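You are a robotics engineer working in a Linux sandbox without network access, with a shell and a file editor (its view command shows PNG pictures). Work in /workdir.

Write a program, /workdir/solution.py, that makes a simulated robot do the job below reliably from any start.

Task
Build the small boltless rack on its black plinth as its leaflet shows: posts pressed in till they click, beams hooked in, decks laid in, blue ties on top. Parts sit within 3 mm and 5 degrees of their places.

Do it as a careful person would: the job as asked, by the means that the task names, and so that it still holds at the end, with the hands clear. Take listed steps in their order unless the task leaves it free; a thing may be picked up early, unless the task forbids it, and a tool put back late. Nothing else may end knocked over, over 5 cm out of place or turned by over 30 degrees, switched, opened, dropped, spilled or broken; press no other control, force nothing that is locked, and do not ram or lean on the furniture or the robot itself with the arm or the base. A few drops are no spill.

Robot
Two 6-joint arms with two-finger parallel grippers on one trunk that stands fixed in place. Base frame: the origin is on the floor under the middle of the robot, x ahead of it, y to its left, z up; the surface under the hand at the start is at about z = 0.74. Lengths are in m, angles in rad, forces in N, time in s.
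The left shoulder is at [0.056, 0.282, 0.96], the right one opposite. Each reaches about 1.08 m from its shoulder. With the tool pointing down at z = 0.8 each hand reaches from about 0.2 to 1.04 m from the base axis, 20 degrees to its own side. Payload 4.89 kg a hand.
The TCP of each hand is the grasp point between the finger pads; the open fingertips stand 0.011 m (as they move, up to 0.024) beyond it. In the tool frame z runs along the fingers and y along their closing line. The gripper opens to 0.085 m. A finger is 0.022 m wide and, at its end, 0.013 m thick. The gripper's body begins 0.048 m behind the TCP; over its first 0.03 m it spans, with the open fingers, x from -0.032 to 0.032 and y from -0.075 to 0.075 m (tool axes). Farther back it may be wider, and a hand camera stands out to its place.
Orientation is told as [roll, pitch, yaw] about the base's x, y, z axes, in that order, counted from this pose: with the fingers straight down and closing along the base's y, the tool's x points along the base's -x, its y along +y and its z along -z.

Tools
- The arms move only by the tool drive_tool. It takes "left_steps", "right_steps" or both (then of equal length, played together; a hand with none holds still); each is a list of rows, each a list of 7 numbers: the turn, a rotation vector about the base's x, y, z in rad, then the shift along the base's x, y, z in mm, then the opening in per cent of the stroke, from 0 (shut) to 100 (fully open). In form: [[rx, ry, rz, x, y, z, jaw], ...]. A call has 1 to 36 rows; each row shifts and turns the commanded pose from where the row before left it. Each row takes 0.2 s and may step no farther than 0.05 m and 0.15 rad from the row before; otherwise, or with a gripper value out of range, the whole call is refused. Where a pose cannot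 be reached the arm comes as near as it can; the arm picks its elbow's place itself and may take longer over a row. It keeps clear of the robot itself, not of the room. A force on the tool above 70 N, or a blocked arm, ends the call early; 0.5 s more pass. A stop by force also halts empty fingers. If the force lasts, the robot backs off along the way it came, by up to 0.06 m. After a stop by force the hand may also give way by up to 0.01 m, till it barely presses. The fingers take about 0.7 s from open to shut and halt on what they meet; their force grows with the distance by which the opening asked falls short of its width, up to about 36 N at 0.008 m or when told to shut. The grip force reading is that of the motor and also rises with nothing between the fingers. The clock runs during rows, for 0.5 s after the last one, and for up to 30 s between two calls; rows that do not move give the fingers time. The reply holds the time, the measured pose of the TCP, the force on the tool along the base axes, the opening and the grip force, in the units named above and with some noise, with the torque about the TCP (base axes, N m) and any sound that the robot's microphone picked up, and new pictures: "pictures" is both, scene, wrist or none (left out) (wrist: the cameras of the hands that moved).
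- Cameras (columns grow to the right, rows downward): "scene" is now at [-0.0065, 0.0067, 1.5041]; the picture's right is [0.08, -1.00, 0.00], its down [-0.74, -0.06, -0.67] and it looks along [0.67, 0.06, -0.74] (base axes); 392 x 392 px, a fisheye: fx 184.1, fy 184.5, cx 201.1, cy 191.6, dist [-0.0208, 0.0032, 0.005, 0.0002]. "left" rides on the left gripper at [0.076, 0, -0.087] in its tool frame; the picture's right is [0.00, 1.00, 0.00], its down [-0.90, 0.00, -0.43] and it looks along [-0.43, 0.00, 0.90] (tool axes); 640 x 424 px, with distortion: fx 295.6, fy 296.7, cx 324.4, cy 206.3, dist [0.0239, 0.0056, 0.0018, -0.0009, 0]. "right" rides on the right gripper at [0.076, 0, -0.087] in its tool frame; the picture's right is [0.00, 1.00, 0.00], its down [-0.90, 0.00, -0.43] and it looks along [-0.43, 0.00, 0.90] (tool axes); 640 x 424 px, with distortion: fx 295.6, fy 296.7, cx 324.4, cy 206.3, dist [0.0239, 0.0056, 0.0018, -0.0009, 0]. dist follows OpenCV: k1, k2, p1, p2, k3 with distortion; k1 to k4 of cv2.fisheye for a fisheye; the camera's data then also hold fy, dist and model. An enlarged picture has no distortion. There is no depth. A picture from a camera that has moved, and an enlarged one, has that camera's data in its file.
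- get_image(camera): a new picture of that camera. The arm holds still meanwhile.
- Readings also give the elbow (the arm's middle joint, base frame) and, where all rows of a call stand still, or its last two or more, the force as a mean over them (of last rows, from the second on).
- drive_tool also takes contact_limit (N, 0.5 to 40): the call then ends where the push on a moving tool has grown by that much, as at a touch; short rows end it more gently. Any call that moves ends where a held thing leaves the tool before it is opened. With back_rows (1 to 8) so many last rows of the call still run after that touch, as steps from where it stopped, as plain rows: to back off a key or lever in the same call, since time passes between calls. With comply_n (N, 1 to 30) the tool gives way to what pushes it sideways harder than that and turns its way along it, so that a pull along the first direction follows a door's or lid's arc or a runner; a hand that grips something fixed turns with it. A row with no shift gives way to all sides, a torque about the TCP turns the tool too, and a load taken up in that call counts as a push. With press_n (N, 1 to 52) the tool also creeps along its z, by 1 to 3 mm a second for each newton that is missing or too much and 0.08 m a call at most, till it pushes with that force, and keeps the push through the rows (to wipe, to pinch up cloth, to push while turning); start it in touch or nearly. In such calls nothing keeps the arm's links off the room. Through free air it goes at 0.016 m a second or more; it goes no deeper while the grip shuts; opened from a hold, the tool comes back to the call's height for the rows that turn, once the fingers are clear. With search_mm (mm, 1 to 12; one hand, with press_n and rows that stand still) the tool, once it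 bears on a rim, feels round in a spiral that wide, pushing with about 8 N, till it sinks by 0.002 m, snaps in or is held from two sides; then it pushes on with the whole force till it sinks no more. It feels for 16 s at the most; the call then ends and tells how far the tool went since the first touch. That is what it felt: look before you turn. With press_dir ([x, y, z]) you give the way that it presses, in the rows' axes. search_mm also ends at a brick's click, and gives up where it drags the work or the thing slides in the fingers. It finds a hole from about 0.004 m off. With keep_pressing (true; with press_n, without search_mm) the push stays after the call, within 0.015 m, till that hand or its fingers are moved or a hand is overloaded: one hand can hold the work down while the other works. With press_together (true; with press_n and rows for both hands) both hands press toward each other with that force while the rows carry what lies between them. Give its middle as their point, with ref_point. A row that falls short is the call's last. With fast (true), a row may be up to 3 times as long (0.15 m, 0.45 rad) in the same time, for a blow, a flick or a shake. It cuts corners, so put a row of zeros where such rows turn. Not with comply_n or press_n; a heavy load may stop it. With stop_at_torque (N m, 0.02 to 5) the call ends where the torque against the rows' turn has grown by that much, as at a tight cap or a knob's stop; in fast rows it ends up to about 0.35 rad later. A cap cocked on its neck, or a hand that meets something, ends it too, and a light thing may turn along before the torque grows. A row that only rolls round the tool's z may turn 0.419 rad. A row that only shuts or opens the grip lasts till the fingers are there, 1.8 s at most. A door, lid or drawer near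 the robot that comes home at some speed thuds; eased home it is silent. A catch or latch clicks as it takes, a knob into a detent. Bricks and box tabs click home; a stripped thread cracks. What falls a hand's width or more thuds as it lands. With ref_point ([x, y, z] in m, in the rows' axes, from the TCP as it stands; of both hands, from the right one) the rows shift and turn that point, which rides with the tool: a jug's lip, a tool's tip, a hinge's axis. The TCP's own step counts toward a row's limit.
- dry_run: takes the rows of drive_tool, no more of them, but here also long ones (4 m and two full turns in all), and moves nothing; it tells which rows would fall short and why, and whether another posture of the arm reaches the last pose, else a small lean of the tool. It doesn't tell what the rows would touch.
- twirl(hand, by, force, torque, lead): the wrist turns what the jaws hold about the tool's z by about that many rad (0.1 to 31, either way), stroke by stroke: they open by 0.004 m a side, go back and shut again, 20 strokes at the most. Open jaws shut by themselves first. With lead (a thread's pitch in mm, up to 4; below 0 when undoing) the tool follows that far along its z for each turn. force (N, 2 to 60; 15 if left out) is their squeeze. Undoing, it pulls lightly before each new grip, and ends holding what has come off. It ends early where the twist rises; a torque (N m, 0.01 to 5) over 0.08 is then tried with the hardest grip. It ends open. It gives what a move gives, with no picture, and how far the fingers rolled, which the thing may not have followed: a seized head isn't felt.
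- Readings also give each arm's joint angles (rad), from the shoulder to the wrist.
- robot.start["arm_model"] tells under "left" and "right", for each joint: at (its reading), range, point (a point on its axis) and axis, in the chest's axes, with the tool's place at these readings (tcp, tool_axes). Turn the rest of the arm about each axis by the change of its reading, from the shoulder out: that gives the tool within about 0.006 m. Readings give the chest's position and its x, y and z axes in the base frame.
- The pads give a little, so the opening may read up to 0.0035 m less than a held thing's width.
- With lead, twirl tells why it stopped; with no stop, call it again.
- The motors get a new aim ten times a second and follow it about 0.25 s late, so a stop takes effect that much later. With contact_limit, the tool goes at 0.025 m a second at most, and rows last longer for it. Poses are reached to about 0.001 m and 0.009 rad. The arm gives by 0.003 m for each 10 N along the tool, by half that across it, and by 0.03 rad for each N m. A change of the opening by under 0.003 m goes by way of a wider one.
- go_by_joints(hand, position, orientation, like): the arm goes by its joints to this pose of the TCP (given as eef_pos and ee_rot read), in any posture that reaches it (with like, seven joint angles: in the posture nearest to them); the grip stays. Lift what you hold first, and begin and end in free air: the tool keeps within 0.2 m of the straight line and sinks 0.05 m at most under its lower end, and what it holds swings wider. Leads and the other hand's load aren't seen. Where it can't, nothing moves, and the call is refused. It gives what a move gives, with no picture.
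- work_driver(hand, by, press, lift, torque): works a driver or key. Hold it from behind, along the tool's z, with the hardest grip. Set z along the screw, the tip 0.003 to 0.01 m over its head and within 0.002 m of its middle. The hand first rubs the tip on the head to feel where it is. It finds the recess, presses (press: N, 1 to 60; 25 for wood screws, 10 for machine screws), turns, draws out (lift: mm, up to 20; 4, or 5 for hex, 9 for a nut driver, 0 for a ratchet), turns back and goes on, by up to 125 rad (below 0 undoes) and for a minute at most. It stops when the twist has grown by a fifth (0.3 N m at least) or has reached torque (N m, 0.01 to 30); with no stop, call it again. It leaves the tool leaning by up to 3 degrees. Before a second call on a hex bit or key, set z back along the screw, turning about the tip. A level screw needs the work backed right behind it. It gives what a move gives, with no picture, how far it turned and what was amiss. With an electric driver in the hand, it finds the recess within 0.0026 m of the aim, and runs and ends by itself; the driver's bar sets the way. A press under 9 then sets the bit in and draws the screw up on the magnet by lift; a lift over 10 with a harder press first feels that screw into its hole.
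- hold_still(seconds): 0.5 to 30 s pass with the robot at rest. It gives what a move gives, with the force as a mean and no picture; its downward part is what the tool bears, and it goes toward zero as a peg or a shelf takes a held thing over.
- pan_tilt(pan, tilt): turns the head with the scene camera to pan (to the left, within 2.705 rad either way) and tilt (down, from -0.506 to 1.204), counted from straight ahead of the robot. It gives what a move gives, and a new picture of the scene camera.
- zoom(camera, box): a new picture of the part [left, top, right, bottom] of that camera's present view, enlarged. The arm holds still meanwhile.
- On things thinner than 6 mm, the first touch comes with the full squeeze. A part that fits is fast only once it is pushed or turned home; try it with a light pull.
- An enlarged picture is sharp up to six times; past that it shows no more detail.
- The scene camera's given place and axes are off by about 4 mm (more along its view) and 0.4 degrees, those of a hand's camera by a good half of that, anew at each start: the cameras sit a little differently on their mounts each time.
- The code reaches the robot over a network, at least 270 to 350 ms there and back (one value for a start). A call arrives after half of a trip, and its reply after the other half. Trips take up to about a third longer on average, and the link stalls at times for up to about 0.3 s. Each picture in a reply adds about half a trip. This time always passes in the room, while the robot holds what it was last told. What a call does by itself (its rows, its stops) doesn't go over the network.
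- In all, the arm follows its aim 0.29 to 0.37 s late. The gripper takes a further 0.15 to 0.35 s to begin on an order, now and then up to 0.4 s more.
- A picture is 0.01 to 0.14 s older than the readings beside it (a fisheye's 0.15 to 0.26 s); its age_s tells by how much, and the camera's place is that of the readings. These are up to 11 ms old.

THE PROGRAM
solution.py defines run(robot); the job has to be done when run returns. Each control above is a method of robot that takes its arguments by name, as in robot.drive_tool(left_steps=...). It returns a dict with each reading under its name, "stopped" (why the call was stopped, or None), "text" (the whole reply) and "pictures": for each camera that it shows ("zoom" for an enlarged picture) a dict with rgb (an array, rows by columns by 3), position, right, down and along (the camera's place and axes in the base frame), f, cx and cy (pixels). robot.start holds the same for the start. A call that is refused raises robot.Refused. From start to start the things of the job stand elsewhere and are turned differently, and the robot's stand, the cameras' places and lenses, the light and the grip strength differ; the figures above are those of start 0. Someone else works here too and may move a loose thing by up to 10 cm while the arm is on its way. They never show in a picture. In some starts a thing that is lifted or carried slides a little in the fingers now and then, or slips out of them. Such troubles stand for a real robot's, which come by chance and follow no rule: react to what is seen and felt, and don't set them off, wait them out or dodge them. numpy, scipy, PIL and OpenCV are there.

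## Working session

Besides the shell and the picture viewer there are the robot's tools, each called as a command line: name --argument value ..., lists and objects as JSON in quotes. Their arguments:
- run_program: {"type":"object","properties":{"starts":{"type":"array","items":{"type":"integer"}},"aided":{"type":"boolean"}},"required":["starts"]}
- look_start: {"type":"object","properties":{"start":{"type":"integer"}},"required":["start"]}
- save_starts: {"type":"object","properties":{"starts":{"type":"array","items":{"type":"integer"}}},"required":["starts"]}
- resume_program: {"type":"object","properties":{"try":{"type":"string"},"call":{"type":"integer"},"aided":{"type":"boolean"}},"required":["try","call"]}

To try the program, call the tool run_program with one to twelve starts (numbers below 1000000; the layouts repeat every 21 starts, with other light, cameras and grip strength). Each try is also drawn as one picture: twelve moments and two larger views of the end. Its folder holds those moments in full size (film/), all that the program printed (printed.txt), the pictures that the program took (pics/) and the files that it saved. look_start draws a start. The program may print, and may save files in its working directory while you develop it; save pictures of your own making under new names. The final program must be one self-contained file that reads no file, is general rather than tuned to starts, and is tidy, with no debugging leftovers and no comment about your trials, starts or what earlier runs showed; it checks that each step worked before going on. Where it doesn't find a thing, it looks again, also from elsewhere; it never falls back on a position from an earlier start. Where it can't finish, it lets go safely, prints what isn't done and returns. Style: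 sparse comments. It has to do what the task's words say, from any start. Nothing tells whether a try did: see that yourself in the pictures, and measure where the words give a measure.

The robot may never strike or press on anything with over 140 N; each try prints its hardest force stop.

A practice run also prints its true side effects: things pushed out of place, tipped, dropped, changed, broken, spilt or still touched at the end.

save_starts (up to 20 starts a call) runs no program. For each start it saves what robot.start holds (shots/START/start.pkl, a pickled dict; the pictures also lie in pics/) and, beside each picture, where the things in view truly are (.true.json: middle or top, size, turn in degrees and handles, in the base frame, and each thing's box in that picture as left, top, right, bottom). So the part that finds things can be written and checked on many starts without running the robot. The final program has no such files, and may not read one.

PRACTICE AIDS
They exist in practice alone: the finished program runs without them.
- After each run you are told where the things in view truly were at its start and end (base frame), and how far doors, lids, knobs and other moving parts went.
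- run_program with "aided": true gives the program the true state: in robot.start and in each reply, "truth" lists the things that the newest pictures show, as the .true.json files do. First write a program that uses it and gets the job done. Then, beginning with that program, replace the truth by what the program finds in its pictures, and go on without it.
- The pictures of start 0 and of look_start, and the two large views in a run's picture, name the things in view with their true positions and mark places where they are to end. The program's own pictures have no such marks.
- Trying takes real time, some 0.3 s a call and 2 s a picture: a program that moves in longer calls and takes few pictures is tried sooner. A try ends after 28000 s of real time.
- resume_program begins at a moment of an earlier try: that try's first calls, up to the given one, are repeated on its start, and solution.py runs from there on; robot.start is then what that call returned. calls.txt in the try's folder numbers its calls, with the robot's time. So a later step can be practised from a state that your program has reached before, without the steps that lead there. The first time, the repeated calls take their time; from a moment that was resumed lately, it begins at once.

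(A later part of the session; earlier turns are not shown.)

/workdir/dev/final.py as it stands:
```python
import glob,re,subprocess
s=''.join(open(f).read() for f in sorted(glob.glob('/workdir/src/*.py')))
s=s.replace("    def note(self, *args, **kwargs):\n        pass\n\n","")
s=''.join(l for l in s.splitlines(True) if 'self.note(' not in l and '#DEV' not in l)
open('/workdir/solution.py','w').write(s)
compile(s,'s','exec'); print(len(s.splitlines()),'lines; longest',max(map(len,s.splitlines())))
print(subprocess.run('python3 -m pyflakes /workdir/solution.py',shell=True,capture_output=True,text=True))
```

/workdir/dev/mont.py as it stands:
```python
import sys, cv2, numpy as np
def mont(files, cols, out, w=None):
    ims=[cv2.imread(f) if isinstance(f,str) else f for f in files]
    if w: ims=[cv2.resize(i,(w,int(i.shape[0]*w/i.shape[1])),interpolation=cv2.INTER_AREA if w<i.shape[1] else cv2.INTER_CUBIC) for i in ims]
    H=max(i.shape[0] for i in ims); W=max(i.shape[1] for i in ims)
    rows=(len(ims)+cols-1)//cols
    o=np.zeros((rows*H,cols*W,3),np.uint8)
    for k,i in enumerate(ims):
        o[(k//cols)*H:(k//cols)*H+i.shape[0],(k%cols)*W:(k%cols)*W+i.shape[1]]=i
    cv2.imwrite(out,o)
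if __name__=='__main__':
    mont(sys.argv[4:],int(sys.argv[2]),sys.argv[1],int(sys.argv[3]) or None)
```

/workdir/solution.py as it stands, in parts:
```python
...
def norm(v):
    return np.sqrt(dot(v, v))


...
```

run_program --starts '[49,43,55,60,62,69]'

```text
start 49: the program ran to its end; ended at 1150 s after 530 calls; force stops 0; side effects: none; picture: runs/031_start49/film.png
truly, at the start (base frame, m): rack plinth middle [0.896, -0.121, 0.759], turned -89.0 degrees; rack beam middle [0.654, -0.135, 0.761], turned -90.0 degrees; rack beam middle [0.691, -0.135, 0.761], turned -90.0 degrees; rack deck middle [0.716, -0.386, 0.757], turned 107.0 degrees; rack beam middle [0.895, 0.039, 0.753], turned 2.0 degrees; rack beam middle [0.765, -0.135, 0.761], turned -90.0 degrees; rack deck middle [0.89, -0.39, 0.757], turned -84.0 degrees; end tie middle [0.668, 0.146, 0.75], turned -2.0 degrees; end tie middle [0.71, 0.104, 0.75], turned 2.0 degrees; rack post middle [0.789, 0.148, 0.842], turned -122.0 degrees; rack post middle [0.905, 0.25, 0.842], turned -77.0 degrees; rack post middle [0.76, 0.004, 0.842], turned -66.0 degrees; rack post middle [0.624, -0.021, 0.842], turned 80.0 degrees; white tray middle [0.73, 0.39, 0.76], turned -90.0 degrees
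truly, at the end (base frame, m): rack plinth middle [0.896, -0.121, 0.759], turned -89.0 degrees; rack beam middle [0.844, -0.122, 0.92], turned 91.0 degrees; rack beam middle [0.844, -0.121, 0.85], turned 91.0 degrees; rack deck middle [0.896, -0.12, 0.873], turned 91.0 degrees; rack beam middle [0.948, -0.12, 0.92], turned 91.0 degrees; rack beam middle [0.948, -0.121, 0.85], turned 91.0 degrees; rack deck middle [0.895, -0.121, 0.943], turned -89.0 degrees; end tie middle [0.897, -0.231, 0.96], turned -89.0 degrees; end tie middle [0.895, -0.011, 0.96], turned -89.0 degrees; rack post middle [0.947, -0.011, 0.859], turned -89.0 degrees; rack post middle [0.843, -0.012, 0.859], turned -89.0 degrees; rack post middle [0.95, -0.23, 0.859], turned -89.0 degrees; rack post middle [0.846, -0.232, 0.859], turned 91.0 degrees
The rack is built.

start 43: the program ran to its end; ended at 1106 s after 483 calls; force stops 0; side effects: none; picture: runs/031_start43/film.png
truly, at the start (base frame, m): rack plinth middle [0.916, -0.188, 0.759], turned -85.0 degrees; rack beam middle [0.621, -0.285, 0.753], turned -88.0 degrees; rack beam middle [0.753, -0.358, 0.753], turned -6.0 degrees; rack deck middle [0.749, -0.474, 0.757], turned 180.0 degrees; rack beam middle [0.728, -0.185, 0.761], turned -90.0 degrees; rack beam middle [0.765, -0.185, 0.761], turned -90.0 degrees; rack deck middle [0.933, -0.45, 0.757], turned -92.0 degrees; end tie middle [0.682, 0.083, 0.75], turned 4.0 degrees; end tie middle [0.773, 0.024, 0.75], turned -12.0 degrees; rack post middle [1.036, -0.019, 0.842], turned -99.0 degrees; rack post middle [0.703, -0.042, 0.842], turned 45.0 degrees; rack post middle [1.093, 0.083, 0.842], turned 61.0 degrees; rack post middle [0.866,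 0.072, 0.85], turned 41.0 degrees; white tray middle [0.73, 0.34, 0.76], turned -90.0 degrees
truly, at the end (base frame, m): rack plinth middle [0.916, -0.188, 0.759], turned -85.0 degrees; rack beam middle [0.864, -0.193, 0.85], turned -85.0 degrees; rack deck middle [0.916, -0.187, 0.873], turned 95.0 degrees; rack beam middle [0.864, -0.192, 0.92], turned 95.0 degrees; rack beam middle [0.968, -0.183, 0.92], turned -85.0 degrees; rack deck middle [0.916, -0.188, 0.943], turned -85.0 degrees; end tie middle [0.926, -0.297, 0.96], turned 95.0 degrees; end tie middle [0.906, -0.078, 0.96], turned -85.0 degrees; rack post middle [0.958, -0.073, 0.859], turned -84.0 degrees; rack post middle [0.978, -0.293, 0.859], turned 96.0 degrees; rack post middle [0.854, -0.083, 0.859], turned 96.0 degrees; rack post middle [0.874, -0.302, 0.859], turned -85.0 degrees
The rack is built.

start 55: the program ran to its end; ended at 1115 s after 510 calls; force stops 0; side effects: none; picture: runs/031_start55/film.png
truly, at the start (base frame, m): rack plinth middle [0.871, -0.117, 0.759], turned -89.0 degrees; rack beam middle [0.63, -0.134, 0.753], turned -90.0 degrees; rack beam middle [0.691, -0.135, 0.761], turned -90.0 degrees; rack deck middle [0.697, -0.4, 0.757], turned -84.0 degrees; rack beam middle [0.728, -0.135, 0.761], turned -90.0 degrees; rack beam middle [0.765, -0.135, 0.761], turned -90.0 degrees; rack deck middle [0.863, -0.419, 0.757], turned 74.0 degrees; end tie middle [0.651, 0.147, 0.75], turned 3.0 degrees; end tie middle [0.747, 0.151, 0.75], turned -57.0 degrees; rack post middle [0.721, 0.056, 0.842], turned 33.0 degrees; rack post middle [1.045, 0.057, 0.842], turned 89.0 degrees; rack post middle [0.875, 0.269, 0.842], turned 90.0 degrees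; rack post middle [0.962, 0.057, 0.842], turned -28.0 degrees
truly, at the end (base frame, m): rack plinth middle [0.871, -0.117, 0.759], turned -89.0 degrees; rack beam middle [0.924, -0.116, 0.85], turned -89.0 degrees; rack beam middle [0.923, -0.117, 0.92], turned -89.0 degrees; rack deck middle [0.872, -0.117, 0.943], turned -89.0 degrees; rack beam middle [0.819, -0.119, 0.92], turned 91.0 degrees; rack beam middle [0.819, -0.118, 0.85], turned -89.0 degrees; rack deck middle [0.871, -0.118, 0.873], turned 91.0 degrees; end tie middle [0.869, -0.007, 0.96], turned 91.0 degrees; end tie middle [0.874, -0.227, 0.96], turned -89.0 degrees; rack post middle [0.821, -0.228, 0.859], turned 92.0 degrees; rack post middle [0.921, -0.006, 0.859], turned 91.0 degrees; rack post middle [0.817, -0.008, 0.859], turned 91.0 degrees; rack post middle [0.925, -0.226, 0.859], turned -88.0 degrees
The rack is built.

start 60: the program ran to its end; ended at 1106 s after 504 calls; force stops 0; side effects: none; picture: runs/031_start60/film.png
truly, at the start (base frame, m): rack plinth middle [0.893, -0.1, 0.759], turned -88.0 degrees; rack beam middle [0.654, -0.085, 0.761], turned -90.0 degrees; rack beam middle [0.691, -0.085, 0.761], turned -90.0 degrees; rack deck middle [0.712, -0.358, 0.757], turned -9.0 degrees; rack beam middle [0.728, -0.085, 0.761], turned -90.0 degrees; rack beam middle [0.696, -0.25, 0.753], turned -5.0 degrees; rack deck middle [0.93, -0.357, 0.757], turned -86.0 degrees; end tie middle [0.671, 0.177, 0.75], turned 18.0 degrees; end tie middle [0.773, 0.122, 0.75], turned 24.0 degrees; rack post middle [0.859, 0.249, 0.843], turned -132.0 degrees; rack post middle [0.667, 0.059, 0.842], turned 55.0 degrees; rack post middle [1.017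, 0.168, 0.842], turned -133.0 degrees; rack post middle [0.978, 0.285, 0.842], turned 8.0 degrees; white tray middle [0.73, 0.44, 0.76], turned -90.0 degrees
truly, at the end (base frame, m): rack plinth middle [0.894, -0.1, 0.759], turned -88.0 degrees; rack beam middle [0.946, -0.097, 0.92], turned 92.0 degrees; rack beam middle [0.842, -0.102, 0.92], turned -88.0 degrees; rack deck middle [0.893, -0.099, 0.873], turned -87.0 degrees; rack beam middle [0.842, -0.102, 0.85], turned -87.0 degrees; rack beam middle [0.945, -0.098, 0.85], turned -87.0 degrees; rack deck middle [0.894, -0.099, 0.943], turned -88.0 degrees; end tie middle [0.899, -0.21, 0.96], turned 93.0 degrees; end tie middle [0.889, 0.01, 0.96], turned 92.0 degrees; rack post middle [0.837, 0.008, 0.859], turned -87.0 degrees; rack post middle [0.95, -0.208, 0.859], turned 93.0 degrees; rack post middle [0.941, 0.012, 0.859], turned -87.0 degrees; rack post middle [0.846, -0.212, 0.859], turned 93.0 degrees
The rack is built.

start 62: the program ran to its end; ended at 1197 s after 536 calls; force stops 0; side effects: none; picture: runs/031_start62/film.png
truly, at the start (base frame, m): rack plinth middle [0.882, -0.067, 0.759], turned -97.0 degrees; rack beam middle [0.657, -0.035, 0.759], turned 87.0 degrees; rack beam middle [0.691, -0.085, 0.761], turned -90.0 degrees; rack deck middle [0.694, -0.357, 0.757], turned -88.0 degrees; rack beam middle [0.728, -0.085, 0.761], turned -90.0 degrees; rack beam middle [0.765, -0.085, 0.761], turned -90.0 degrees; rack deck middle [0.854, -0.321, 0.757], turned 78.0 degrees; end tie middle [0.702, 0.19, 0.75], turned -10.0 degrees; end tie middle [0.782, 0.169, 0.75], turned 5.0 degrees; rack post middle [1.001, 0.279, 0.842], turned -55.0 degrees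; rack post middle [0.712, 0.086, 0.842], turned -29.0 degrees; rack post middle [1.013, 0.107, 0.842], turned 157.0 degrees; rack post middle [0.934, 0.334, 0.842], turned 142.0 degrees; white tray middle [0.73, 0.44, 0.76], turned -90.0 degrees
truly, at the end (base frame, m): rack plinth middle [0.882, -0.067, 0.759], turned -96.0 degrees; rack beam middle [0.83, -0.061, 0.92], turned 83.0 degrees; rack beam middle [0.934, -0.072, 0.85], turned 84.0 degrees; rack deck middle [0.882, -0.067, 0.943], turned -96.0 degrees; rack beam middle [0.934, -0.073, 0.92], turned -97.0 degrees; rack beam middle [0.83, -0.061, 0.85], turned 84.0 degrees; rack deck middle [0.882, -0.068, 0.873], turned 84.0 degrees; end tie middle [0.87, -0.176, 0.96], turned -97.0 degrees; end tie middle [0.895, 0.042, 0.96], turned 84.0 degrees; rack post middle [0.946, 0.037, 0.859], turned -96.0 degrees; rack post middle [0.818, -0.17, 0.859], turned -96.0 degrees; rack post middle [0.843, 0.048, 0.859], turned 84.0 degrees; rack post middle [0.921, -0.182, 0.859], turned -95.0 degrees
Setback: the post slipped out of the fingers
The rack is built.

start 69: the program ran to its end; ended at 1230 s after 559 calls; force stops 0; side effects: none; picture: runs/031_start69/film.png
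truly, at the start (base frame, m): rack plinth middle [0.768, 0.018, 0.759], turned -141.0 degrees; rack beam middle [0.615, 0.184, 0.761], turned -135.0 degrees; rack beam middle [0.641, 0.158, 0.761], turned -135.0 degrees; rack deck middle [0.491, -0.071, 0.757], turned -135.0 degrees; rack beam middle [0.667, 0.132, 0.761], turned -135.0 degrees; rack beam middle [0.693, 0.106, 0.761], turned -135.0 degrees; rack deck middle [0.596, -0.181, 0.757], turned -142.0 degrees; end tie middle [0.781, 0.313, 0.75], turned -96.0 degrees; end tie middle [0.856, 0.386, 0.75], turned -117.0 degrees; rack post middle [0.943, 0.318, 0.843], turned 166.0 degrees; rack post middle [1.11, 0.209, 0.842], turned 24.0 degrees; rack post middle [0.651, 0.277, 0.842], turned -157.0 degrees; rack post middle [0.97, 0.038, 0.842], turned -138.0 degrees; counter rack leaflet middle [0.851, -0.207, 0.873], turned -131.0 degrees
truly, at the end (base frame, m): rack plinth middle [0.768, 0.018, 0.759], turned -141.0 degrees; rack beam middle [0.801, -0.022, 0.92], turned -141.0 degrees; rack beam middle [0.735, 0.059, 0.92], turned -141.0 degrees; rack deck middle [0.767, 0.017, 0.943], turned -141.0 degrees; rack beam middle [0.735, 0.058, 0.85], turned -141.0 degrees; rack beam middle [0.801, -0.022, 0.85], turned -141.0 degrees; rack deck middle [0.767, 0.018, 0.873], turned -141.0 degrees; end tie middle [0.853, 0.088, 0.96], turned -140.0 degrees; end tie middle [0.683, -0.052, 0.96], turned -141.0 degrees; rack post middle [0.82, 0.128, 0.859], turned -141.0 degrees; rack post middle [0.886, 0.048, 0.859], turned 38.0 degrees; rack post middle [0.65, -0.011, 0.859], turned -141.0 degrees; rack post middle [0.716, -0.092, 0.859], turned -140.0 degrees
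The rack is built.
```

```bash
cd /workdir && grep -E "TROUBLE|DETOUR|DRAG|HANDOVER|leant| survey " runs/031*/log.txt | cut -c1-200; echo; grep -h prelook runs/031*/log.txt | awk '{print $(NF-2)}' | sort -n | head -6 | tr '\n' ' '; echo; grep -h " measure " runs/031*/log.txt | awk '$(NF-3)>150{print $(NF-4)}' | sort -n | head -6 | tr '\n' ' '; echo; grep -h " measure " runs/031*/log.txt | awk '$(NF-1)>150{print $(NF-2)}' | sort -n | head -6 | tr '\n' ' '; echo; grep -h " misfit " runs/031*/log.txt | awk '$NF>150{print $(NF-1)}' | sort -n | head -6 | tr '\n' ' '; echo; cd dev; python3 final.py | head -1; python3 lint.py; grep -nE "note|DEV|STAT|open\(|pickle|truth" ../solution.py; grep -nE "#" ../solution.py
```

```text
runs/031_start43/log.txt:  24 90 survey 0 10 d 0.81 d 0.76 b 0.86 b 0.82 b 0.72 b 0.70 t 0.68 t 0.65 p 0.71 p 0.68 p 0.64 p 0.64 v0
runs/031_start43/log.txt:  481 1087 survey 12 10 v63
runs/031_start49/log.txt:  25 91 survey 0 10 d 0.78 d 0.77 b 0.86 b 0.77 b 0.72 b 0.72 t 0.71 t 0.62 p 0.65 p 0.64 p 0.62 p 0.61 v0
runs/031_start49/log.txt:  528 1131 survey 12 10 v64
runs/031_start55/log.txt:  24 86 survey 0 10 d 0.80 d 0.78 b 0.86 b 0.81 b 0.74 b 0.73 t 0.79 t 0.69 p 0.71 p 0.67 p 0.67 p 0.64 v0
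runs/031_start55/log.txt:  508 1096 survey 12 10 v63
runs/031_start60/log.txt:  24 86 survey 0 10 d 0.81 d 0.77 b 0.81 b 0.78 b 0.70 b 0.67 t 0.70 t 0.66 p 0.80 p 0.69 p 0.69 p 0.69 v0
runs/031_start60/log.txt:  502 1088 survey 12 10 v63
runs/031_start62/log.txt:  24 84 survey 0 10 d 0.77 d 0.72 b 0.71 b 0.66 b 0.66 b 0.65 t 0.75 t 0.69 p 0.72 p 0.70 p 0.68 p 0.66 v0
runs/031_start62/log.txt:TROUBLE 35 the post slipped out of the fingers
runs/031_start62/log.txt:  57 187 survey 0 10 d 0.87 d 0.78 b 0.76 b 0.71 b 0.70 b 0.67 t 0.70 t 0.69 p 0.76 p 0.73 p 0.70 p 0.69 v2
runs/031_start62/log.txt:  534 1181 survey 12 10 v65
runs/031_start69/log.txt:  38 149 survey 0 16 d 0.79 d 0.73 b 0.78 b 0.76 b 0.75 b 0.73 t 0.77 t 0.69 p 0.75 p 0.70 p 0.66 p 0.57 v0
runs/031_start69/log.txt:  557 1212 survey 12 10 v66

0.37 0.43 0.45 0.46 0.47 0.48 
0.33 0.34 0.35 0.40 0.41 0.47 
0.44 0.45 0.45 0.46 0.46 0.46 
0.33 0.35 0.35 0.35 0.37 0.38 
2028 lines; longest 125
1248:        """A straight, careful move that is noted, so that the hand can go back the same way."""
23:# ---------------------------------------------------------------- poses
85:# ---------------------------------------------------------------- shapes
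189:# ---------------------------------------------------------------- pictures and model fitting
442:# ---------------------------------------------------------------- reach, clearance and paths
635:# ---------------------------------------------------------------- grasps and places
791:# ---------------------------------------------------------------- the robot
947:# ---------------------------------------------------------------- finding the parts
1189:# ---------------------------------------------------------------- moving about and looking
1291:# ---------------------------------------------------------------- choosing what to move
1519:# ---------------------------------------------------------------- the job
1564:    # -------------------------------------------------------- surveying
1697:    # -------------------------------------------------------- picking up
1778:    # -------------------------------------------------------- putting in
1963:    # -------------------------------------------------------- the whole
```

View /workdir/runs/031_start69/film.png

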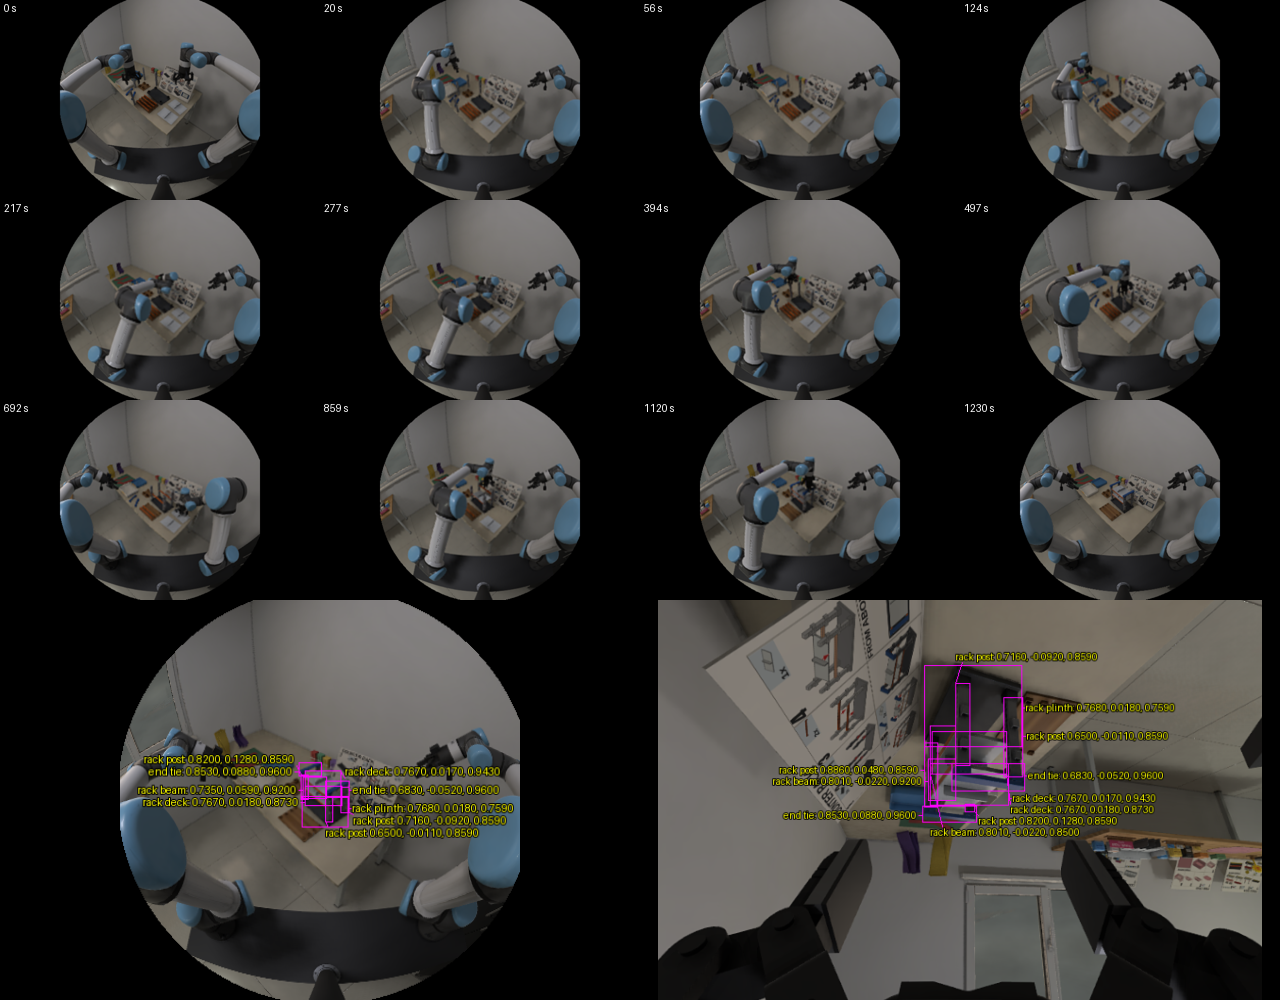

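run_program --starts '[200,201,202,203,204,205]'

```text
start 200: the program ran to its end; ended at 1499 s after 635 calls; force stops 0; side effects: none; picture: runs/032_start200/film.png
truly, at the start (base frame, m): rack plinth middle [0.911, -0.089, 0.759], turned -88.0 degrees; rack beam middle [0.653, -0.073, 0.761], turned -85.0 degrees; rack beam middle [0.691, -0.085, 0.761], turned -90.0 degrees; rack deck middle [0.701, -0.353, 0.757], turned -87.0 degrees; rack beam middle [0.728, -0.085, 0.761], turned -90.0 degrees; rack beam middle [0.765, -0.085, 0.761], turned -90.0 degrees; rack deck middle [0.88, -0.37, 0.757], turned 70.0 degrees; end tie middle [0.656, 0.202, 0.75], turned 138.0 degrees; end tie middle [0.761, 0.139, 0.75], turned 11.0 degrees; rack post middle [1.011, 0.139, 0.842], turned 39.0 degrees; rack post middle [0.795, 0.251, 0.843], turned 124.0 degrees; rack post middle [0.684, 0.064, 0.842], turned -115.0 degrees; rack post middle [0.879, 0.293, 0.842], turned -55.0 degrees
truly, at the end (base frame, m): rack plinth middle [0.911, -0.089, 0.759], turned -87.0 degrees; rack beam middle [0.963, -0.087, 0.85], turned -88.0 degrees; rack beam middle [0.859, -0.091, 0.85], turned 92.0 degrees; rack deck middle [0.911, -0.089, 0.943], turned -88.0 degrees; rack beam middle [0.859, -0.091, 0.92], turned 92.0 degrees; rack beam middle [0.963, -0.086, 0.92], turned 93.0 degrees; rack deck middle [0.911, -0.088, 0.873], turned 92.0 degrees; end tie middle [0.916, -0.198, 0.96], turned 92.0 degrees; end tie middle [0.907, 0.021, 0.96], turned 93.0 degrees; rack post middle [0.958, 0.023, 0.859], turned 93.0 degrees; rack post middle [0.968, -0.196, 0.859], turned 93.0 degrees; rack post middle [0.864, -0.201, 0.859], turned -87.0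 degrees; rack post middle [0.854, 0.019, 0.859], turned -87.0 degrees
Setback: the beam does not go between the posts
Setback: the deck slipped out of the fingers
Setback: the deck is not where it was
The rack is built.

start 201: the program ran to its end; ended at 1177 s after 541 calls; force stops 0; side effects: none; picture: runs/032_start201/film.png
truly, at the start (base frame, m): rack plinth middle [0.727, 0.072, 0.759], turned -140.0 degrees; rack beam middle [0.544, 0.255, 0.761], turned -135.0 degrees; rack beam middle [0.57, 0.229, 0.761], turned -135.0 degrees; rack deck middle [0.403, 0.046, 0.757], turned -131.0 degrees; rack beam middle [0.596, 0.203, 0.761], turned -135.0 degrees; rack beam middle [0.607, 0.142, 0.756], turned -145.0 degrees; rack deck middle [0.547, -0.12, 0.757], turned -144.0 degrees; end tie middle [0.735, 0.435, 0.75], turned -58.0 degrees; end tie middle [0.798, 0.399, 0.75], turned -30.0 degrees; rack post middle [0.983, 0.075, 0.842], turned -174.0 degrees; rack post middle [0.956, 0.193, 0.842], turned 21.0 degrees; rack post middle [0.825, 0.249, 0.85], turned 27.0 degrees; rack post middle [0.86, 0.367, 0.842], turned -10.0 degrees; counter rack leaflet middle [0.794, -0.189, 0.873], turned -125.0 degrees
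truly, at the end (base frame, m): rack plinth middle [0.727, 0.072, 0.759], turned -140.0 degrees; rack beam middle [0.76, 0.032, 0.92], turned -140.0 degrees; rack beam middle [0.693, 0.112, 0.92], turned -140.0 degrees; rack deck middle [0.727, 0.072, 0.943], turned -140.0 degrees; rack beam middle [0.693, 0.113, 0.85], turned -140.0 degrees; rack beam middle [0.76, 0.032, 0.85], turned -140.0 degrees; rack deck middle [0.726, 0.073, 0.873], turned -140.0 degrees; end tie middle [0.643, 0.002, 0.96], turned -140.0 degrees; end tie middle [0.811, 0.143, 0.96], turned -140.0 degrees; rack post middle [0.844, 0.103, 0.859], turned -140.0 degrees; rack post middle [0.676, -0.038, 0.859], turned 40.0 degrees; rack post middle [0.609, 0.042, 0.859], turned 40.0 degrees; rack post middle [0.778, 0.183, 0.859], turned 40.0 degrees; counter rack leaflet middle [0.794, -0.189, 0.873], turned -125.0 degrees
Setback: the tie is not where it was
The rack is built.

start 202: the program ran to its end; ended at 1424 s after 591 calls; force stops 0; side effects: none; picture: runs/032_start202/film.png
truly, at the start (base frame, m): rack plinth middle [0.871, -0.118, 0.759], turned -89.0 degrees; rack beam middle [0.63, -0.134, 0.753], turned -90.0 degrees; rack beam middle [0.691, -0.135, 0.761], turned -90.0 degrees; rack deck middle [0.697, -0.4, 0.757], turned -84.0 degrees; rack beam middle [0.728, -0.135, 0.761], turned -90.0 degrees; rack beam middle [0.765, -0.135, 0.761], turned -90.0 degrees; rack deck middle [0.863, -0.419, 0.757], turned 74.0 degrees; end tie middle [0.651, 0.147, 0.75], turned 3.0 degrees; end tie middle [0.747, 0.151, 0.75], turned -57.0 degrees; rack post middle [0.722, 0.056, 0.842], turned 33.0 degrees; rack post middle [1.045, 0.056, 0.842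], turned 89.0 degrees; rack post middle [0.875, 0.268, 0.842], turned 90.0 degrees; rack post middle [0.962, 0.057, 0.842], turned -28.0 degrees
truly, at the end (base frame, m): rack plinth middle [0.871, -0.118, 0.759], turned -89.0 degrees; rack beam middle [0.924, -0.117, 0.85], turned 91.0 degrees; rack beam middle [0.819, -0.119, 0.92], turned 91.0 degrees; rack deck middle [0.871, -0.118, 0.943], turned -89.0 degrees; rack beam middle [0.924, -0.116, 0.92], turned 91.0 degrees; rack beam middle [0.819, -0.119, 0.85], turned 91.0 degrees; rack deck middle [0.871, -0.118, 0.873], turned 91.0 degrees; end tie middle [0.869, -0.008, 0.96], turned 91.0 degrees; end tie middle [0.874, -0.228, 0.96], turned -89.0 degrees; rack post middle [0.822, -0.229, 0.859], turned 91.0 degrees; rack post middle [0.921, -0.007, 0.859], turned 91.0 degrees; rack post middle [0.817, -0.009, 0.859], turned 90.0 degrees; rack post middle [0.926, -0.227, 0.859], turned -89.0 degrees
Setback: the beam slipped out of the fingers
Setback: the beam slipped out of the fingers
Setback: the deck is not where it was
The rack is built.

start 203: the program ran to its end; ended at 1139 s after 515 calls; force stops 0; side effects: none; picture: runs/032_start203/film.png
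truly, at the start (base frame, m): rack plinth middle [0.897, -0.119, 0.759], turned -100.0 degrees; rack beam middle [0.629, -0.016, 0.753], turned -88.0 degrees; rack beam middle [0.691, -0.135, 0.761], turned -90.0 degrees; rack deck middle [0.692, -0.399, 0.757], turned 86.0 degrees; rack beam middle [0.728, -0.135, 0.761], turned -90.0 degrees; rack beam middle [0.763, -0.108, 0.759], turned -86.0 degrees; rack deck middle [0.84, -0.385, 0.757], turned -97.0 degrees; end tie middle [0.716, 0.176, 0.75], turned -66.0 degrees; end tie middle [0.992, 0.16, 0.75], turned 175.0 degrees; rack post middle [0.904, 0.206, 0.843], turned 87.0 degrees; rack post middle [1.044, 0.134, 0.842], turned 14.0 degrees; rack post middle [0.89, 0.109, 0.85], turned 27.0 degrees; rack post middle [0.67, 0.051, 0.842], turned 3.0 degrees; white tray middle [0.73, 0.39, 0.76], turned -90.0 degrees
truly, at the end (base frame, m): rack plinth middle [0.897, -0.119, 0.759], turned -100.0 degrees; rack beam middle [0.949, -0.128, 0.85], turned -100.0 degrees; rack beam middle [0.846, -0.109, 0.85], turned -100.0 degrees; rack deck middle [0.897, -0.119, 0.943], turned 80.0 degrees; rack beam middle [0.948, -0.128, 0.92], turned -100.0 degrees; rack beam middle [0.846, -0.11, 0.92], turned 80.0 degrees; rack deck middle [0.897, -0.12, 0.873], turned -100.0 degrees; end tie middle [0.879, -0.227, 0.96], turned -100.0 degrees; end tie middle [0.916, -0.01, 0.96], turned -100.0 degrees; rack post middle [0.968, -0.019, 0.859], turned 80.0 degrees; rack post middle [0.865, -0.001, 0.859], turned -100.0 degrees; rack post middle [0.93, -0.236, 0.859], turned 81.0 degrees; rack post middle [0.827, -0.218, 0.859], turned 81.0 degrees
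The rack is built.

start 204: the program ran to its end; ended at 1358 s after 599 calls; force stops 0; side effects: none; picture: runs/032_start204/film.png
truly, at the start (base frame, m): rack plinth middle [0.873, 0.014, 0.759], turned -93.0 degrees; rack beam middle [0.625, 0.049, 0.753], turned 90.0 degrees; rack beam middle [0.692, 0.015, 0.761], turned -90.0 degrees; rack deck middle [0.698, -0.228, 0.757], turned -85.0 degrees; rack beam middle [0.729, 0.015, 0.761], turned -90.0 degrees; rack beam middle [0.766, 0.015, 0.761], turned -90.0 degrees; rack deck middle [0.914, -0.241, 0.757], turned -153.0 degrees; end tie middle [0.682, 0.264, 0.75], turned 168.0 degrees; end tie middle [1.05, 0.175, 0.75], turned 144.0 degrees; rack post middle [0.812, 0.194, 0.842], turned 158.0 degrees; rack post middle [0.885, 0.291, 0.85], turned 72.0 degrees; rack post middle [0.736, 0.203, 0.842], turned -81.0 degrees; rack post middle [0.753, 0.296, 0.842], turned -180.0 degrees
truly, at the end (base frame, m): rack plinth middle [0.873, 0.014, 0.759], turned -93.0 degrees; rack beam middle [0.924, 0.011, 0.85], turned 87.0 degrees; rack beam middle [0.925, 0.011, 0.92], turned -93.0 degrees; rack deck middle [0.872, 0.014, 0.943], turned -93.0 degrees; rack beam middle [0.82, 0.017, 0.92], turned 87.0 degrees; rack beam middle [0.821, 0.017, 0.85], turned 87.0 degrees; rack deck middle [0.873, 0.014, 0.873], turned -93.0 degrees; end tie middle [0.88, 0.124, 0.96], turned 87.0 degrees; end tie middle [0.867, -0.095, 0.96], turned 87.0 degrees; rack post middle [0.814, -0.093, 0.859], turned 86.0 degrees; rack post middle [0.827, 0.127, 0.859], turned 86.0 degrees; rack post middle [0.918, -0.099, 0.859], turned -93.0 degrees; rack post middle [0.931, 0.121, 0.859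], turned -94.0 degrees
Setback: the post slipped out of the fingers
Setback: the deck is not where it was
The rack is built.

start 205: the program ran to its end; ended at 1439 s after 583 calls; force stops 0; side effects: none; picture: runs/032_start205/film.png
truly, at the start (base frame, m): rack plinth middle [0.89, -0.085, 0.759], turned -90.0 degrees; rack beam middle [0.654, -0.085, 0.761], turned -90.0 degrees; rack beam middle [0.691, -0.085, 0.761], turned -90.0 degrees; rack deck middle [0.707, -0.343, 0.757], turned -77.0 degrees; rack beam middle [0.731, -0.033, 0.759], turned -92.0 degrees; rack beam middle [0.765, -0.085, 0.761], turned -90.0 degrees; rack deck middle [0.909, -0.318, 0.757], turned -179.0 degrees; end tie middle [0.657, 0.11, 0.75], turned -149.0 degrees; end tie middle [0.739, 0.177, 0.75], turned -13.0 degrees; rack post middle [0.986, 0.088, 0.842], turned 82.0 degrees; rack post middle [0.807, 0.219, 0.842], turned 127.0 degrees; rack post middle [0.704, 0.112, 0.778], turned 119.0 degrees; rack post middle [0.896, 0.287, 0.842], turned 141.0 degrees; white tray middle [0.73, 0.44, 0.76], turned -90.0 degrees
truly, at the end (base frame, m): rack plinth middle [0.89, -0.085, 0.759], turned -90.0 degrees; rack beam middle [0.942, -0.086, 0.85], turned 90.0 degrees; rack beam middle [0.942, -0.086, 0.92], turned 90.0 degrees; rack deck middle [0.89, -0.085, 0.943], turned -90.0 degrees; rack beam middle [0.838, -0.086, 0.92], turned -90.0 degrees; rack beam middle [0.838, -0.086, 0.85], turned -90.0 degrees; rack deck middle [0.89, -0.085, 0.873], turned 90.0 degrees; end tie middle [0.89, -0.195, 0.96], turned -90.0 degrees; end tie middle [0.89, 0.024, 0.96], turned -90.0 degrees; rack post middle [0.942, 0.025, 0.859], turned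 90.0 degrees; rack post middle [0.942, -0.195, 0.859], turned 91.0 degrees; rack post middle [0.838, -0.195, 0.859], turned 90.0 degrees; rack post middle [0.838, 0.025, 0.859], turned 90.0 degrees
Setback: the post slipped out of the fingers
Setback: the beam has slid too far in the fingers
The rack is built.
```

run_program --starts '[206,207,208,209,210,211]'

```text
start 206: the program ran to its end; ended at 1196 s after 529 calls; force stops 0; side effects: none; picture: runs/033_start206/film.png
truly, at the start (base frame, m): rack plinth middle [0.937, -0.156, 0.759], turned -98.0 degrees; rack beam middle [0.704, -0.135, 0.761], turned -90.0 degrees; rack beam middle [0.741, -0.135, 0.761], turned -90.0 degrees; rack deck middle [0.746, -0.389, 0.757], turned -106.0 degrees; rack beam middle [0.778, -0.135, 0.761], turned -90.0 degrees; rack beam middle [0.815, -0.135, 0.761], turned -90.0 degrees; rack deck middle [0.926, -0.417, 0.757], turned -103.0 degrees; end tie middle [0.723, 0.096, 0.75], turned -170.0 degrees; end tie middle [1.014, 0.234, 0.75], turned -81.0 degrees; rack post middle [0.806, 0.163, 0.842], turned 144.0 degrees; rack post middle [0.903, 0.219, 0.842], turned -88.0 degrees; rack post middle [1.04, 0.056, 0.842], turned -98.0 degrees; rack post middle [0.799, 0.046, 0.842], turned 90.0 degrees; white tray middle [0.78, 0.39, 0.76], turned -90.0 degrees
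truly, at the end (base frame, m): rack plinth middle [0.936, -0.156, 0.759], turned -98.0 degrees; rack beam middle [0.885, -0.148, 0.85], turned 82.0 degrees; rack beam middle [0.885, -0.148, 0.92], turned -98.0 degrees; rack deck middle [0.936, -0.156, 0.873], turned -98.0 degrees; rack beam middle [0.987, -0.163, 0.92], turned 82.0 degrees; rack beam middle [0.988, -0.163, 0.85], turned 82.0 degrees; rack deck middle [0.935, -0.156, 0.943], turned -98.0 degrees; end tie middle [0.921, -0.264, 0.96], turned -98.0 degrees; end tie middle [0.951, -0.047, 0.96], turned -98.0 degrees; rack post middle [0.972, -0.272, 0.859], turned 83.0 degrees; rack post middle [0.9, -0.039, 0.859], turned -98.0 degrees; rack post middle [1.003, -0.054, 0.859], turned -98.0 degrees; rack post middle [0.869, -0.257, 0.859], turned 82.0 degrees
The rack is built.

start 207: the program ran to its end; ended at 1189 s after 504 calls; force stops 0; side effects: none; picture: runs/033_start207/film.png
truly, at the start (base frame, m): rack plinth middle [0.893, -0.1, 0.759], turned -88.0 degrees; rack beam middle [0.654, -0.085, 0.761], turned -90.0 degrees; rack beam middle [0.691, -0.085, 0.761], turned -90.0 degrees; rack deck middle [0.712, -0.358, 0.757], turned -9.0 degrees; rack beam middle [0.728, -0.085, 0.761], turned -90.0 degrees; rack beam middle [0.696, -0.25, 0.753], turned -5.0 degrees; rack deck middle [0.93, -0.357, 0.757], turned -86.0 degrees; end tie middle [0.671, 0.177, 0.75], turned 18.0 degrees; end tie middle [0.773, 0.122, 0.75], turned 24.0 degrees; rack post middle [0.859, 0.249, 0.843], turned -132.0 degrees; rack post middle [0.667, 0.059, 0.842], turned 55.0 degrees; rack post middle [1.017, 0.168, 0.842], turned -133.0 degrees; rack post middle [0.978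, 0.285, 0.842], turned 8.0 degrees
truly, at the end (base frame, m): rack plinth middle [0.894, -0.1, 0.759], turned -87.0 degrees; rack beam middle [0.842, -0.102, 0.92], turned -88.0 degrees; rack beam middle [0.945, -0.098, 0.92], turned 92.0 degrees; rack deck middle [0.894, -0.1, 0.873], turned -87.0 degrees; rack beam middle [0.842, -0.103, 0.85], turned -87.0 degrees; rack beam middle [0.946, -0.098, 0.85], turned -87.0 degrees; rack deck middle [0.893, -0.101, 0.943], turned -87.0 degrees; end tie middle [0.899, -0.21, 0.96], turned 93.0 degrees; end tie middle [0.888, 0.01, 0.96], turned 92.0 degrees; rack post middle [0.837, 0.007, 0.859], turned -86.0 degrees; rack post middle [0.95, -0.208, 0.859], turned 93.0 degrees; rack post middle [0.941, 0.012, 0.859], turned -87.0 degrees; rack post middle [0.846, -0.212, 0.859], turned 93.0 degrees
The rack is built.

start 208: the program ran to its end; ended at 1391 s after 588 calls; force stops 0; side effects: none; picture: runs/033_start208/film.png
truly, at the start (base frame, m): rack plinth middle [0.89, 0.015, 0.759], turned -90.0 degrees; rack beam middle [0.615, 0.03, 0.753], turned -97.0 degrees; rack beam middle [0.664, 0.028, 0.761], turned 88.0 degrees; rack deck middle [0.723, -0.236, 0.757], turned -91.0 degrees; rack beam middle [0.729, 0.015, 0.761], turned -90.0 degrees; rack beam middle [0.773, 0.026, 0.758], turned 78.0 degrees; rack deck middle [0.914, -0.271, 0.757], turned 16.0 degrees; end tie middle [0.653, 0.289, 0.75], turned -151.0 degrees; end tie middle [0.732, 0.225, 0.75], turned 0.0 degrees; rack post middle [0.749, 0.335, 0.842], turned -31.0 degrees; rack post middle [0.776, 0.171, 0.842], turned -86.0 degrees; rack post middle [0.843, 0.183, 0.842], turned -31.0 degrees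; rack post middle [0.791, 0.259, 0.842], turned 132.0 degrees
truly, at the end (base frame, m): rack plinth middle [0.89, 0.015, 0.759], turned -90.0 degrees; rack beam middle [0.942, 0.015, 0.92], turned 90.0 degrees; rack beam middle [0.838, 0.015, 0.92], turned -90.0 degrees; rack deck middle [0.89, 0.015, 0.873], turned -90.0 degrees; rack beam middle [0.942, 0.015, 0.85], turned 90.0 degrees; rack beam middle [0.838, 0.014, 0.85], turned -90.0 degrees; rack deck middle [0.889, 0.014, 0.943], turned 90.0 degrees; end tie middle [0.89, 0.124, 0.96], turned -90.0 degrees; end tie middle [0.89, -0.095, 0.96], turned -90.0 degrees; rack post middle [0.942, 0.125, 0.859], turned -90.0 degrees; rack post middle [0.838, -0.095, 0.859], turned -90.0 degrees; rack post middle [0.838, 0.125, 0.859], turned -90.0 degrees; rack post middle [0.942, -0.095, 0.859], turned 90.0 degrees
Setback: the post slipped out of the fingers
Setback: the deck slipped out of the fingers
The rack is built.

start 209: the program ran to its end; ended at 1148 s after 516 calls; force stops 0; side effects: none; picture: runs/033_start209/film.png
truly, at the start (base frame, m): rack plinth middle [0.882, -0.067, 0.759], turned -97.0 degrees; rack beam middle [0.657, -0.035, 0.759], turned 87.0 degrees; rack beam middle [0.691, -0.085, 0.761], turned -90.0 degrees; rack deck middle [0.694, -0.357, 0.757], turned -88.0 degrees; rack beam middle [0.728, -0.085, 0.761], turned -90.0 degrees; rack beam middle [0.765, -0.085, 0.761], turned -90.0 degrees; rack deck middle [0.854, -0.321, 0.757], turned 78.0 degrees; end tie middle [0.702, 0.19, 0.75], turned -10.0 degrees; end tie middle [0.782, 0.169, 0.75], turned 5.0 degrees; rack post middle [1.001, 0.279, 0.842], turned -55.0 degrees; rack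 post middle [0.712, 0.086, 0.842], turned -29.0 degrees; rack post middle [1.013, 0.107, 0.842], turned 157.0 degrees; rack post middle [0.934, 0.334, 0.842], turned 142.0 degrees; white tray middle [0.73, 0.44, 0.76], turned -90.0 degrees
truly, at the end (base frame, m): rack plinth middle [0.882, -0.067, 0.759], turned -97.0 degrees; rack beam middle [0.831, -0.061, 0.92], turned 83.0 degrees; rack beam middle [0.934, -0.073, 0.92], turned -97.0 degrees; rack deck middle [0.882, -0.067, 0.943], turned -96.0 degrees; rack beam middle [0.83, -0.061, 0.85], turned 83.0 degrees; rack beam middle [0.933, -0.073, 0.85], turned 83.0 degrees; rack deck middle [0.882, -0.067, 0.873], turned 83.0 degrees; end tie middle [0.87, -0.176, 0.96], turned -97.0 degrees; end tie middle [0.895, 0.042, 0.96], turned 84.0 degrees; rack post middle [0.817, -0.17, 0.859], turned -97.0 degrees; rack post middle [0.921, -0.182, 0.859], turned -96.0 degrees; rack post middle [0.843, 0.048, 0.859], turned 84.0 degrees; rack post middle [0.946, 0.036, 0.859], turned 84.0 degrees
The rack is built.

start 210: the program ran to its end; ended at 1469 s after 601 calls; force stops 0; side effects: none; picture: runs/033_start210/film.png
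truly, at the start (base frame, m): rack plinth middle [0.898, -0.072, 0.759], turned -93.0 degrees; rack beam middle [0.654, -0.085, 0.761], turned -90.0 degrees; rack beam middle [0.691, -0.085, 0.761], turned -90.0 degrees; rack deck middle [0.7, -0.325, 0.757], turned -84.0 degrees; rack beam middle [0.728, -0.085, 0.761], turned -90.0 degrees; rack beam middle [0.765, -0.085, 0.761], turned -90.0 degrees; rack deck middle [0.899, -0.308, 0.757], turned -4.0 degrees; end tie middle [0.674, 0.18, 0.75], turned -6.0 degrees; end tie middle [0.753, 0.123, 0.75], turned 13.0 degrees; rack post middle [1.021, 0.044, 0.842], turned -97.0 degrees; rack post middle [0.86, 0.163, 0.85], turned -116.0 degrees; rack post middle [1.043, 0.107, 0.842], turned -161.0 degrees; rack post middle [0.883, 0.22, 0.85], turned -25.0 degrees
truly, at the end (base frame, m): rack plinth middle [0.898, -0.072, 0.759], turned -93.0 degrees; rack beam middle [0.95, -0.074, 0.85], turned -93.0 degrees; rack beam middle [0.846, -0.07, 0.92], turned -93.0 degrees; rack deck middle [0.898, -0.073, 0.943], turned -93.0 degrees; rack beam middle [0.95, -0.074, 0.92], turned 87.0 degrees; rack beam middle [0.846, -0.069, 0.85], turned 87.0 degrees; rack deck middle [0.898, -0.073, 0.873], turned -93.0 degrees; end tie middle [0.893, -0.182, 0.96], turned -93.0 degrees; end tie middle [0.904, 0.038, 0.96], turned 87.0 degrees; rack post middle [0.841, -0.179, 0.859], turned -93.0 degrees; rack post middle [0.944, -0.184, 0.859], turned -92.0 degrees; rack post middle [0.852, 0.041, 0.859], turned 87.0 degrees; rack post middle [0.956, 0.035, 0.859], turned -93.0 degrees
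Setback: the post slipped out of the fingers
Setback: the deck slipped out of the fingers
The rack is built.

start 211: the program ran to its end; ended at 1153 s after 503 calls; force stops 0; side effects: none; picture: runs/033_start211/film.png
truly, at the start (base frame, m): rack plinth middle [0.916, -0.188, 0.759], turned -85.0 degrees; rack beam middle [0.621, -0.285, 0.753], turned -88.0 degrees; rack beam middle [0.753, -0.358, 0.753], turned -6.0 degrees; rack deck middle [0.749, -0.474, 0.757], turned 180.0 degrees; rack beam middle [0.728, -0.185, 0.761], turned -90.0 degrees; rack beam middle [0.765, -0.185, 0.761], turned -90.0 degrees; rack deck middle [0.933, -0.45, 0.757], turned -92.0 degrees; end tie middle [0.682, 0.083, 0.75], turned 4.0 degrees; end tie middle [0.773, 0.024, 0.75], turned -12.0 degrees; rack post middle [1.036, -0.019, 0.842], turned -99.0 degrees; rack post middle [0.703, -0.042, 0.842], turned 45.0 degrees; rack post middle [1.093, 0.083, 0.842], turned 61.0 degrees; rack post middle [0.866, 0.072, 0.85], turned 41.0 degrees; white tray middle [0.73, 0.34, 0.76], turned -90.0 degrees
truly, at the end (base frame, m): rack plinth middle [0.916, -0.188, 0.759], turned -85.0 degrees; rack beam middle [0.968, -0.183, 0.85], turned -85.0 degrees; rack beam middle [0.864, -0.193, 0.85], turned -85.0 degrees; rack deck middle [0.916, -0.188, 0.873], turned 95.0 degrees; rack beam middle [0.967, -0.184, 0.92], turned 95.0 degrees; rack beam middle [0.864, -0.192, 0.92], turned 95.0 degrees; rack deck middle [0.915, -0.188, 0.943], turned -85.0 degrees; end tie middle [0.907, -0.078, 0.96], turned 95.0 degrees; end tie middle [0.925, -0.297, 0.96], turned -85.0 degrees; rack post middle [0.958, -0.074, 0.859], turned -85.0 degrees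; rack post middle [0.977, -0.293, 0.859], turned 96.0 degrees; rack post middle [0.854, -0.083, 0.859], turned 95.0 degrees; rack post middle [0.873, -0.302, 0.859], turned -85.0 degrees
The rack is built.
```

```bash
cd /workdir && cmp solution.py runs/033_start211/solution.py && cmp solution.py runs/032_start200/solution.py && echo same file && cp solution.py dev/solution_final_033.py && cat > dev/ends.txt <<'E'
200 P 911 -89 759 -87; b 963 -87 850 -88; b 859 -91 850 92; d 911 -89 943 -88; b 859 -91 920 92; b 963 -86 920 93; d 911 -88 873 92; t 916 -198 960 92; t 907 21 960 93; p 958 23 859 93; p 968 -196 859 93; p 864 -201 859 -87; p 854 19 859 -87
201 P 727 72 759 -140; b 760 32 920 -140; b 693 112 920 -140; d 727 72 943 -140; b 693 113 850 -140; b 760 32 850 -140; d 726 73 873 -140; t 643 2 960 -140; t 811 143 960 -140; p 844 103 859 -140; p 676 -38 859 40; p 609 42 859 40; p 778 183 859 40
202 P 871 -118 759 -89; b 924 -117 850 91; b 819 -119 920 91; d 871 -118 943 -89; b 924 -116 920 91; b 819 -119 850 91; d 871 -118 873 91; t 869 -8 960 91; t 874 -228 960 -89; p 822 -229 859 91; p 921 -7 859 91; p 817 -9 859 90; p 926 -227 859 -89
203 P 897 -119 759 -100; b 949 -128 850 -100; b 846 -109 850 -100; d 897 -119 943 80; b 948 -128 920 -100; b 846 -110 920 80; d 897 -120 873 -100; t 879 -227 960 -100; t 916 -10 960 -100; p 968 -19 859 80; p 865 -1 859 -100; p 930 -236 859 81; p 827 -218 859 81
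204 P 873 14 759 -93; b 924 11 850 87; b 925 11 920 -93; d 872 14 943 -93; b 820 17 920 87; b 821 17 850 87; d 873 14 873 -93; t 880 124 960 87; t 867 -95 960 87; p 814 -93 859 86; p 827 127 859 86; p 918 -99 859 -93; p 931 121 859 -94
205 P 890 -85 759 -90; b 942 -86 850 90; b 942 -86 920 90; d 890 -85 943 -90; b 838 -86 920 -90; b 838 -86 850 -90; d 890 -85 873 90; t 890 -195 960 -90; t 890 24 960 -90; p 942 25 859 90; p 942 -195 859 91; p 838 -195 859 90; p 838 25 859 90
206 P 936 -156 759 -98; b 885 -148 850 82; b 885 -148 920 -98; d 936 -156 873 -98; b 987 -163 920 82; b 988 -163 850 82; d 935 -156 943 -98; t 921 -264 960 -98; t 951 -47 960 -98; p 972 -272 859 83; p 900 -39 859 -98; p 1003 -54 859 -98; p 869 -257 859 82
207 P 894 -100 759 -87; b 842 -102 920 -88; b 945 -98 920 92; d 894 -100 873 -87; b 842 -103 850 -87; b 946 -98 850 -87; d 893 -101 943 -87; t 899 -210 960 93; t 888 10 960 92; p 837 7 859 -86; p 950 -208 859 93; p 941 12 859 -87; p 846 -212 859 93
208 P 890 15 759 -90; b 942 15 920 90; b 838 15 920 -90; d 890 15 873 -90; b 942 15 850 90; b 838 14 850 -90; d 889 14 943 90; t 890 124 960 -90; t 890 -95 960 -90; p 942 125 859 -90; p 838 -95 859 -90; p 838 125 859 -90; p 942 -95 859 90
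209 P 882 -67 759 -97; b 831 -61 920 83; b 934 -73 920 -97; d 882 -67 943 -96; b 830 -61 850 83; b 933 -73 850 83; d 882 -67 873 83; t 870 -176 960 -97; t 895 42 960 84; p 817 -170 859 -97; p 921 -182 859 -96; p 843 48 859 84; p 946 36 859 84
210 P 898 -72 759 -93; b 950 -74 850 -93; b 846 -70 920 -93; d 898 -73 943 -93; b 950 -74 920 87; b 846 -69 850 87; d 898 -73 873 -93; t 893 -182 960 -93; t 904 38 960 87; p 841 -179 859 -93; p 944 -184 859 -92; p 852 41 859 87; p 956 35 859 -93
211 P 916 -188 759 -85; b 968 -183 850 -85; b 864 -193 850 -85; d 916 -188 873 95; b 967 -184 920 95; b 864 -192 920 95; d 915 -188 943 -85; t 907 -78 960 95; t 925 -297 960 -85; p 958 -74 859 -85; p 977 -293 859 96; p 854 -83 859 95; p 873 -302 859 -85
E
cat > dev/ends.py <<'E'
import numpy as np
PL={'p':[(x,y,859) for x in(-110,110) for y in(-52,52)],'b':[(0,y,z) for y in(-52,52) for z in(850,920)],'d':[(0,0,873),(0,0,943)],'t':[(-110,0,960),(110,0,960)]}
for l in open('/workdir/dev/ends.txt'):
    s,rest=l.split(None,1); it=[(w.split()[0],np.array(w.split()[1:],float)) for w in rest.split(';')]
    P=it[0][1]; a=np.radians(P[3]); R=np.array([[np.cos(a),np.sin(a)],[-np.sin(a),np.cos(a)]]); used=set(); D=[];A=[]
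    for k,v in it[1:]:
        q=np.r_[R@(v[:2]-P[:2]),v[2]]; d=np.linalg.norm(np.array(PL[k])-q,axis=1); used.add((k,d.argmin())); D.append(d.min()); A.append(abs((v[3]-P[3]+90)%180-90))
    print(s,len(used),'places filled; worst %.1f mm, %.0f deg'%(max(D),max(A)))
E
python3 dev/ends.py; ls runs/033_start211/film | tr '\n' ' '; cd dev; python3 - <<'E'
from mont import mont
import glob
fs=[sorted(glob.glob(d+'/pics/*_zoom.png'))[-2] for d in sorted(glob.glob('/workdir/runs/03[23]_start*'))]
mont(fs,4,'m.png',420)
E
```

```text
same file
200 12 places filled; worst 1.8 mm, 1 deg
201 12 places filled; worst 1.4 mm, 0 deg
202 12 places filled; worst 1.5 mm, 1 deg
203 12 places filled; worst 1.1 mm, 1 deg
204 12 places filled; worst 1.3 mm, 1 deg
205 12 places filled; worst 1.0 mm, 1 deg
206 12 places filled; worst 1.0 mm, 1 deg
207 12 places filled; worst 1.9 mm, 1 deg
208 12 places filled; worst 1.4 mm, 0 deg
209 12 places filled; worst 1.4 mm, 1 deg
210 12 places filled; worst 1.0 mm, 1 deg
211 12 places filled; worst 1.0 mm, 1 deg
00_0s.png 01_22s.png 02_96s.png 03_143s.png 04_216s.png 05_274s.png 06_385s.png 07_480s.png 08_667s.png 09_825s.png 10_1072s.png 11_1153s.png 
```

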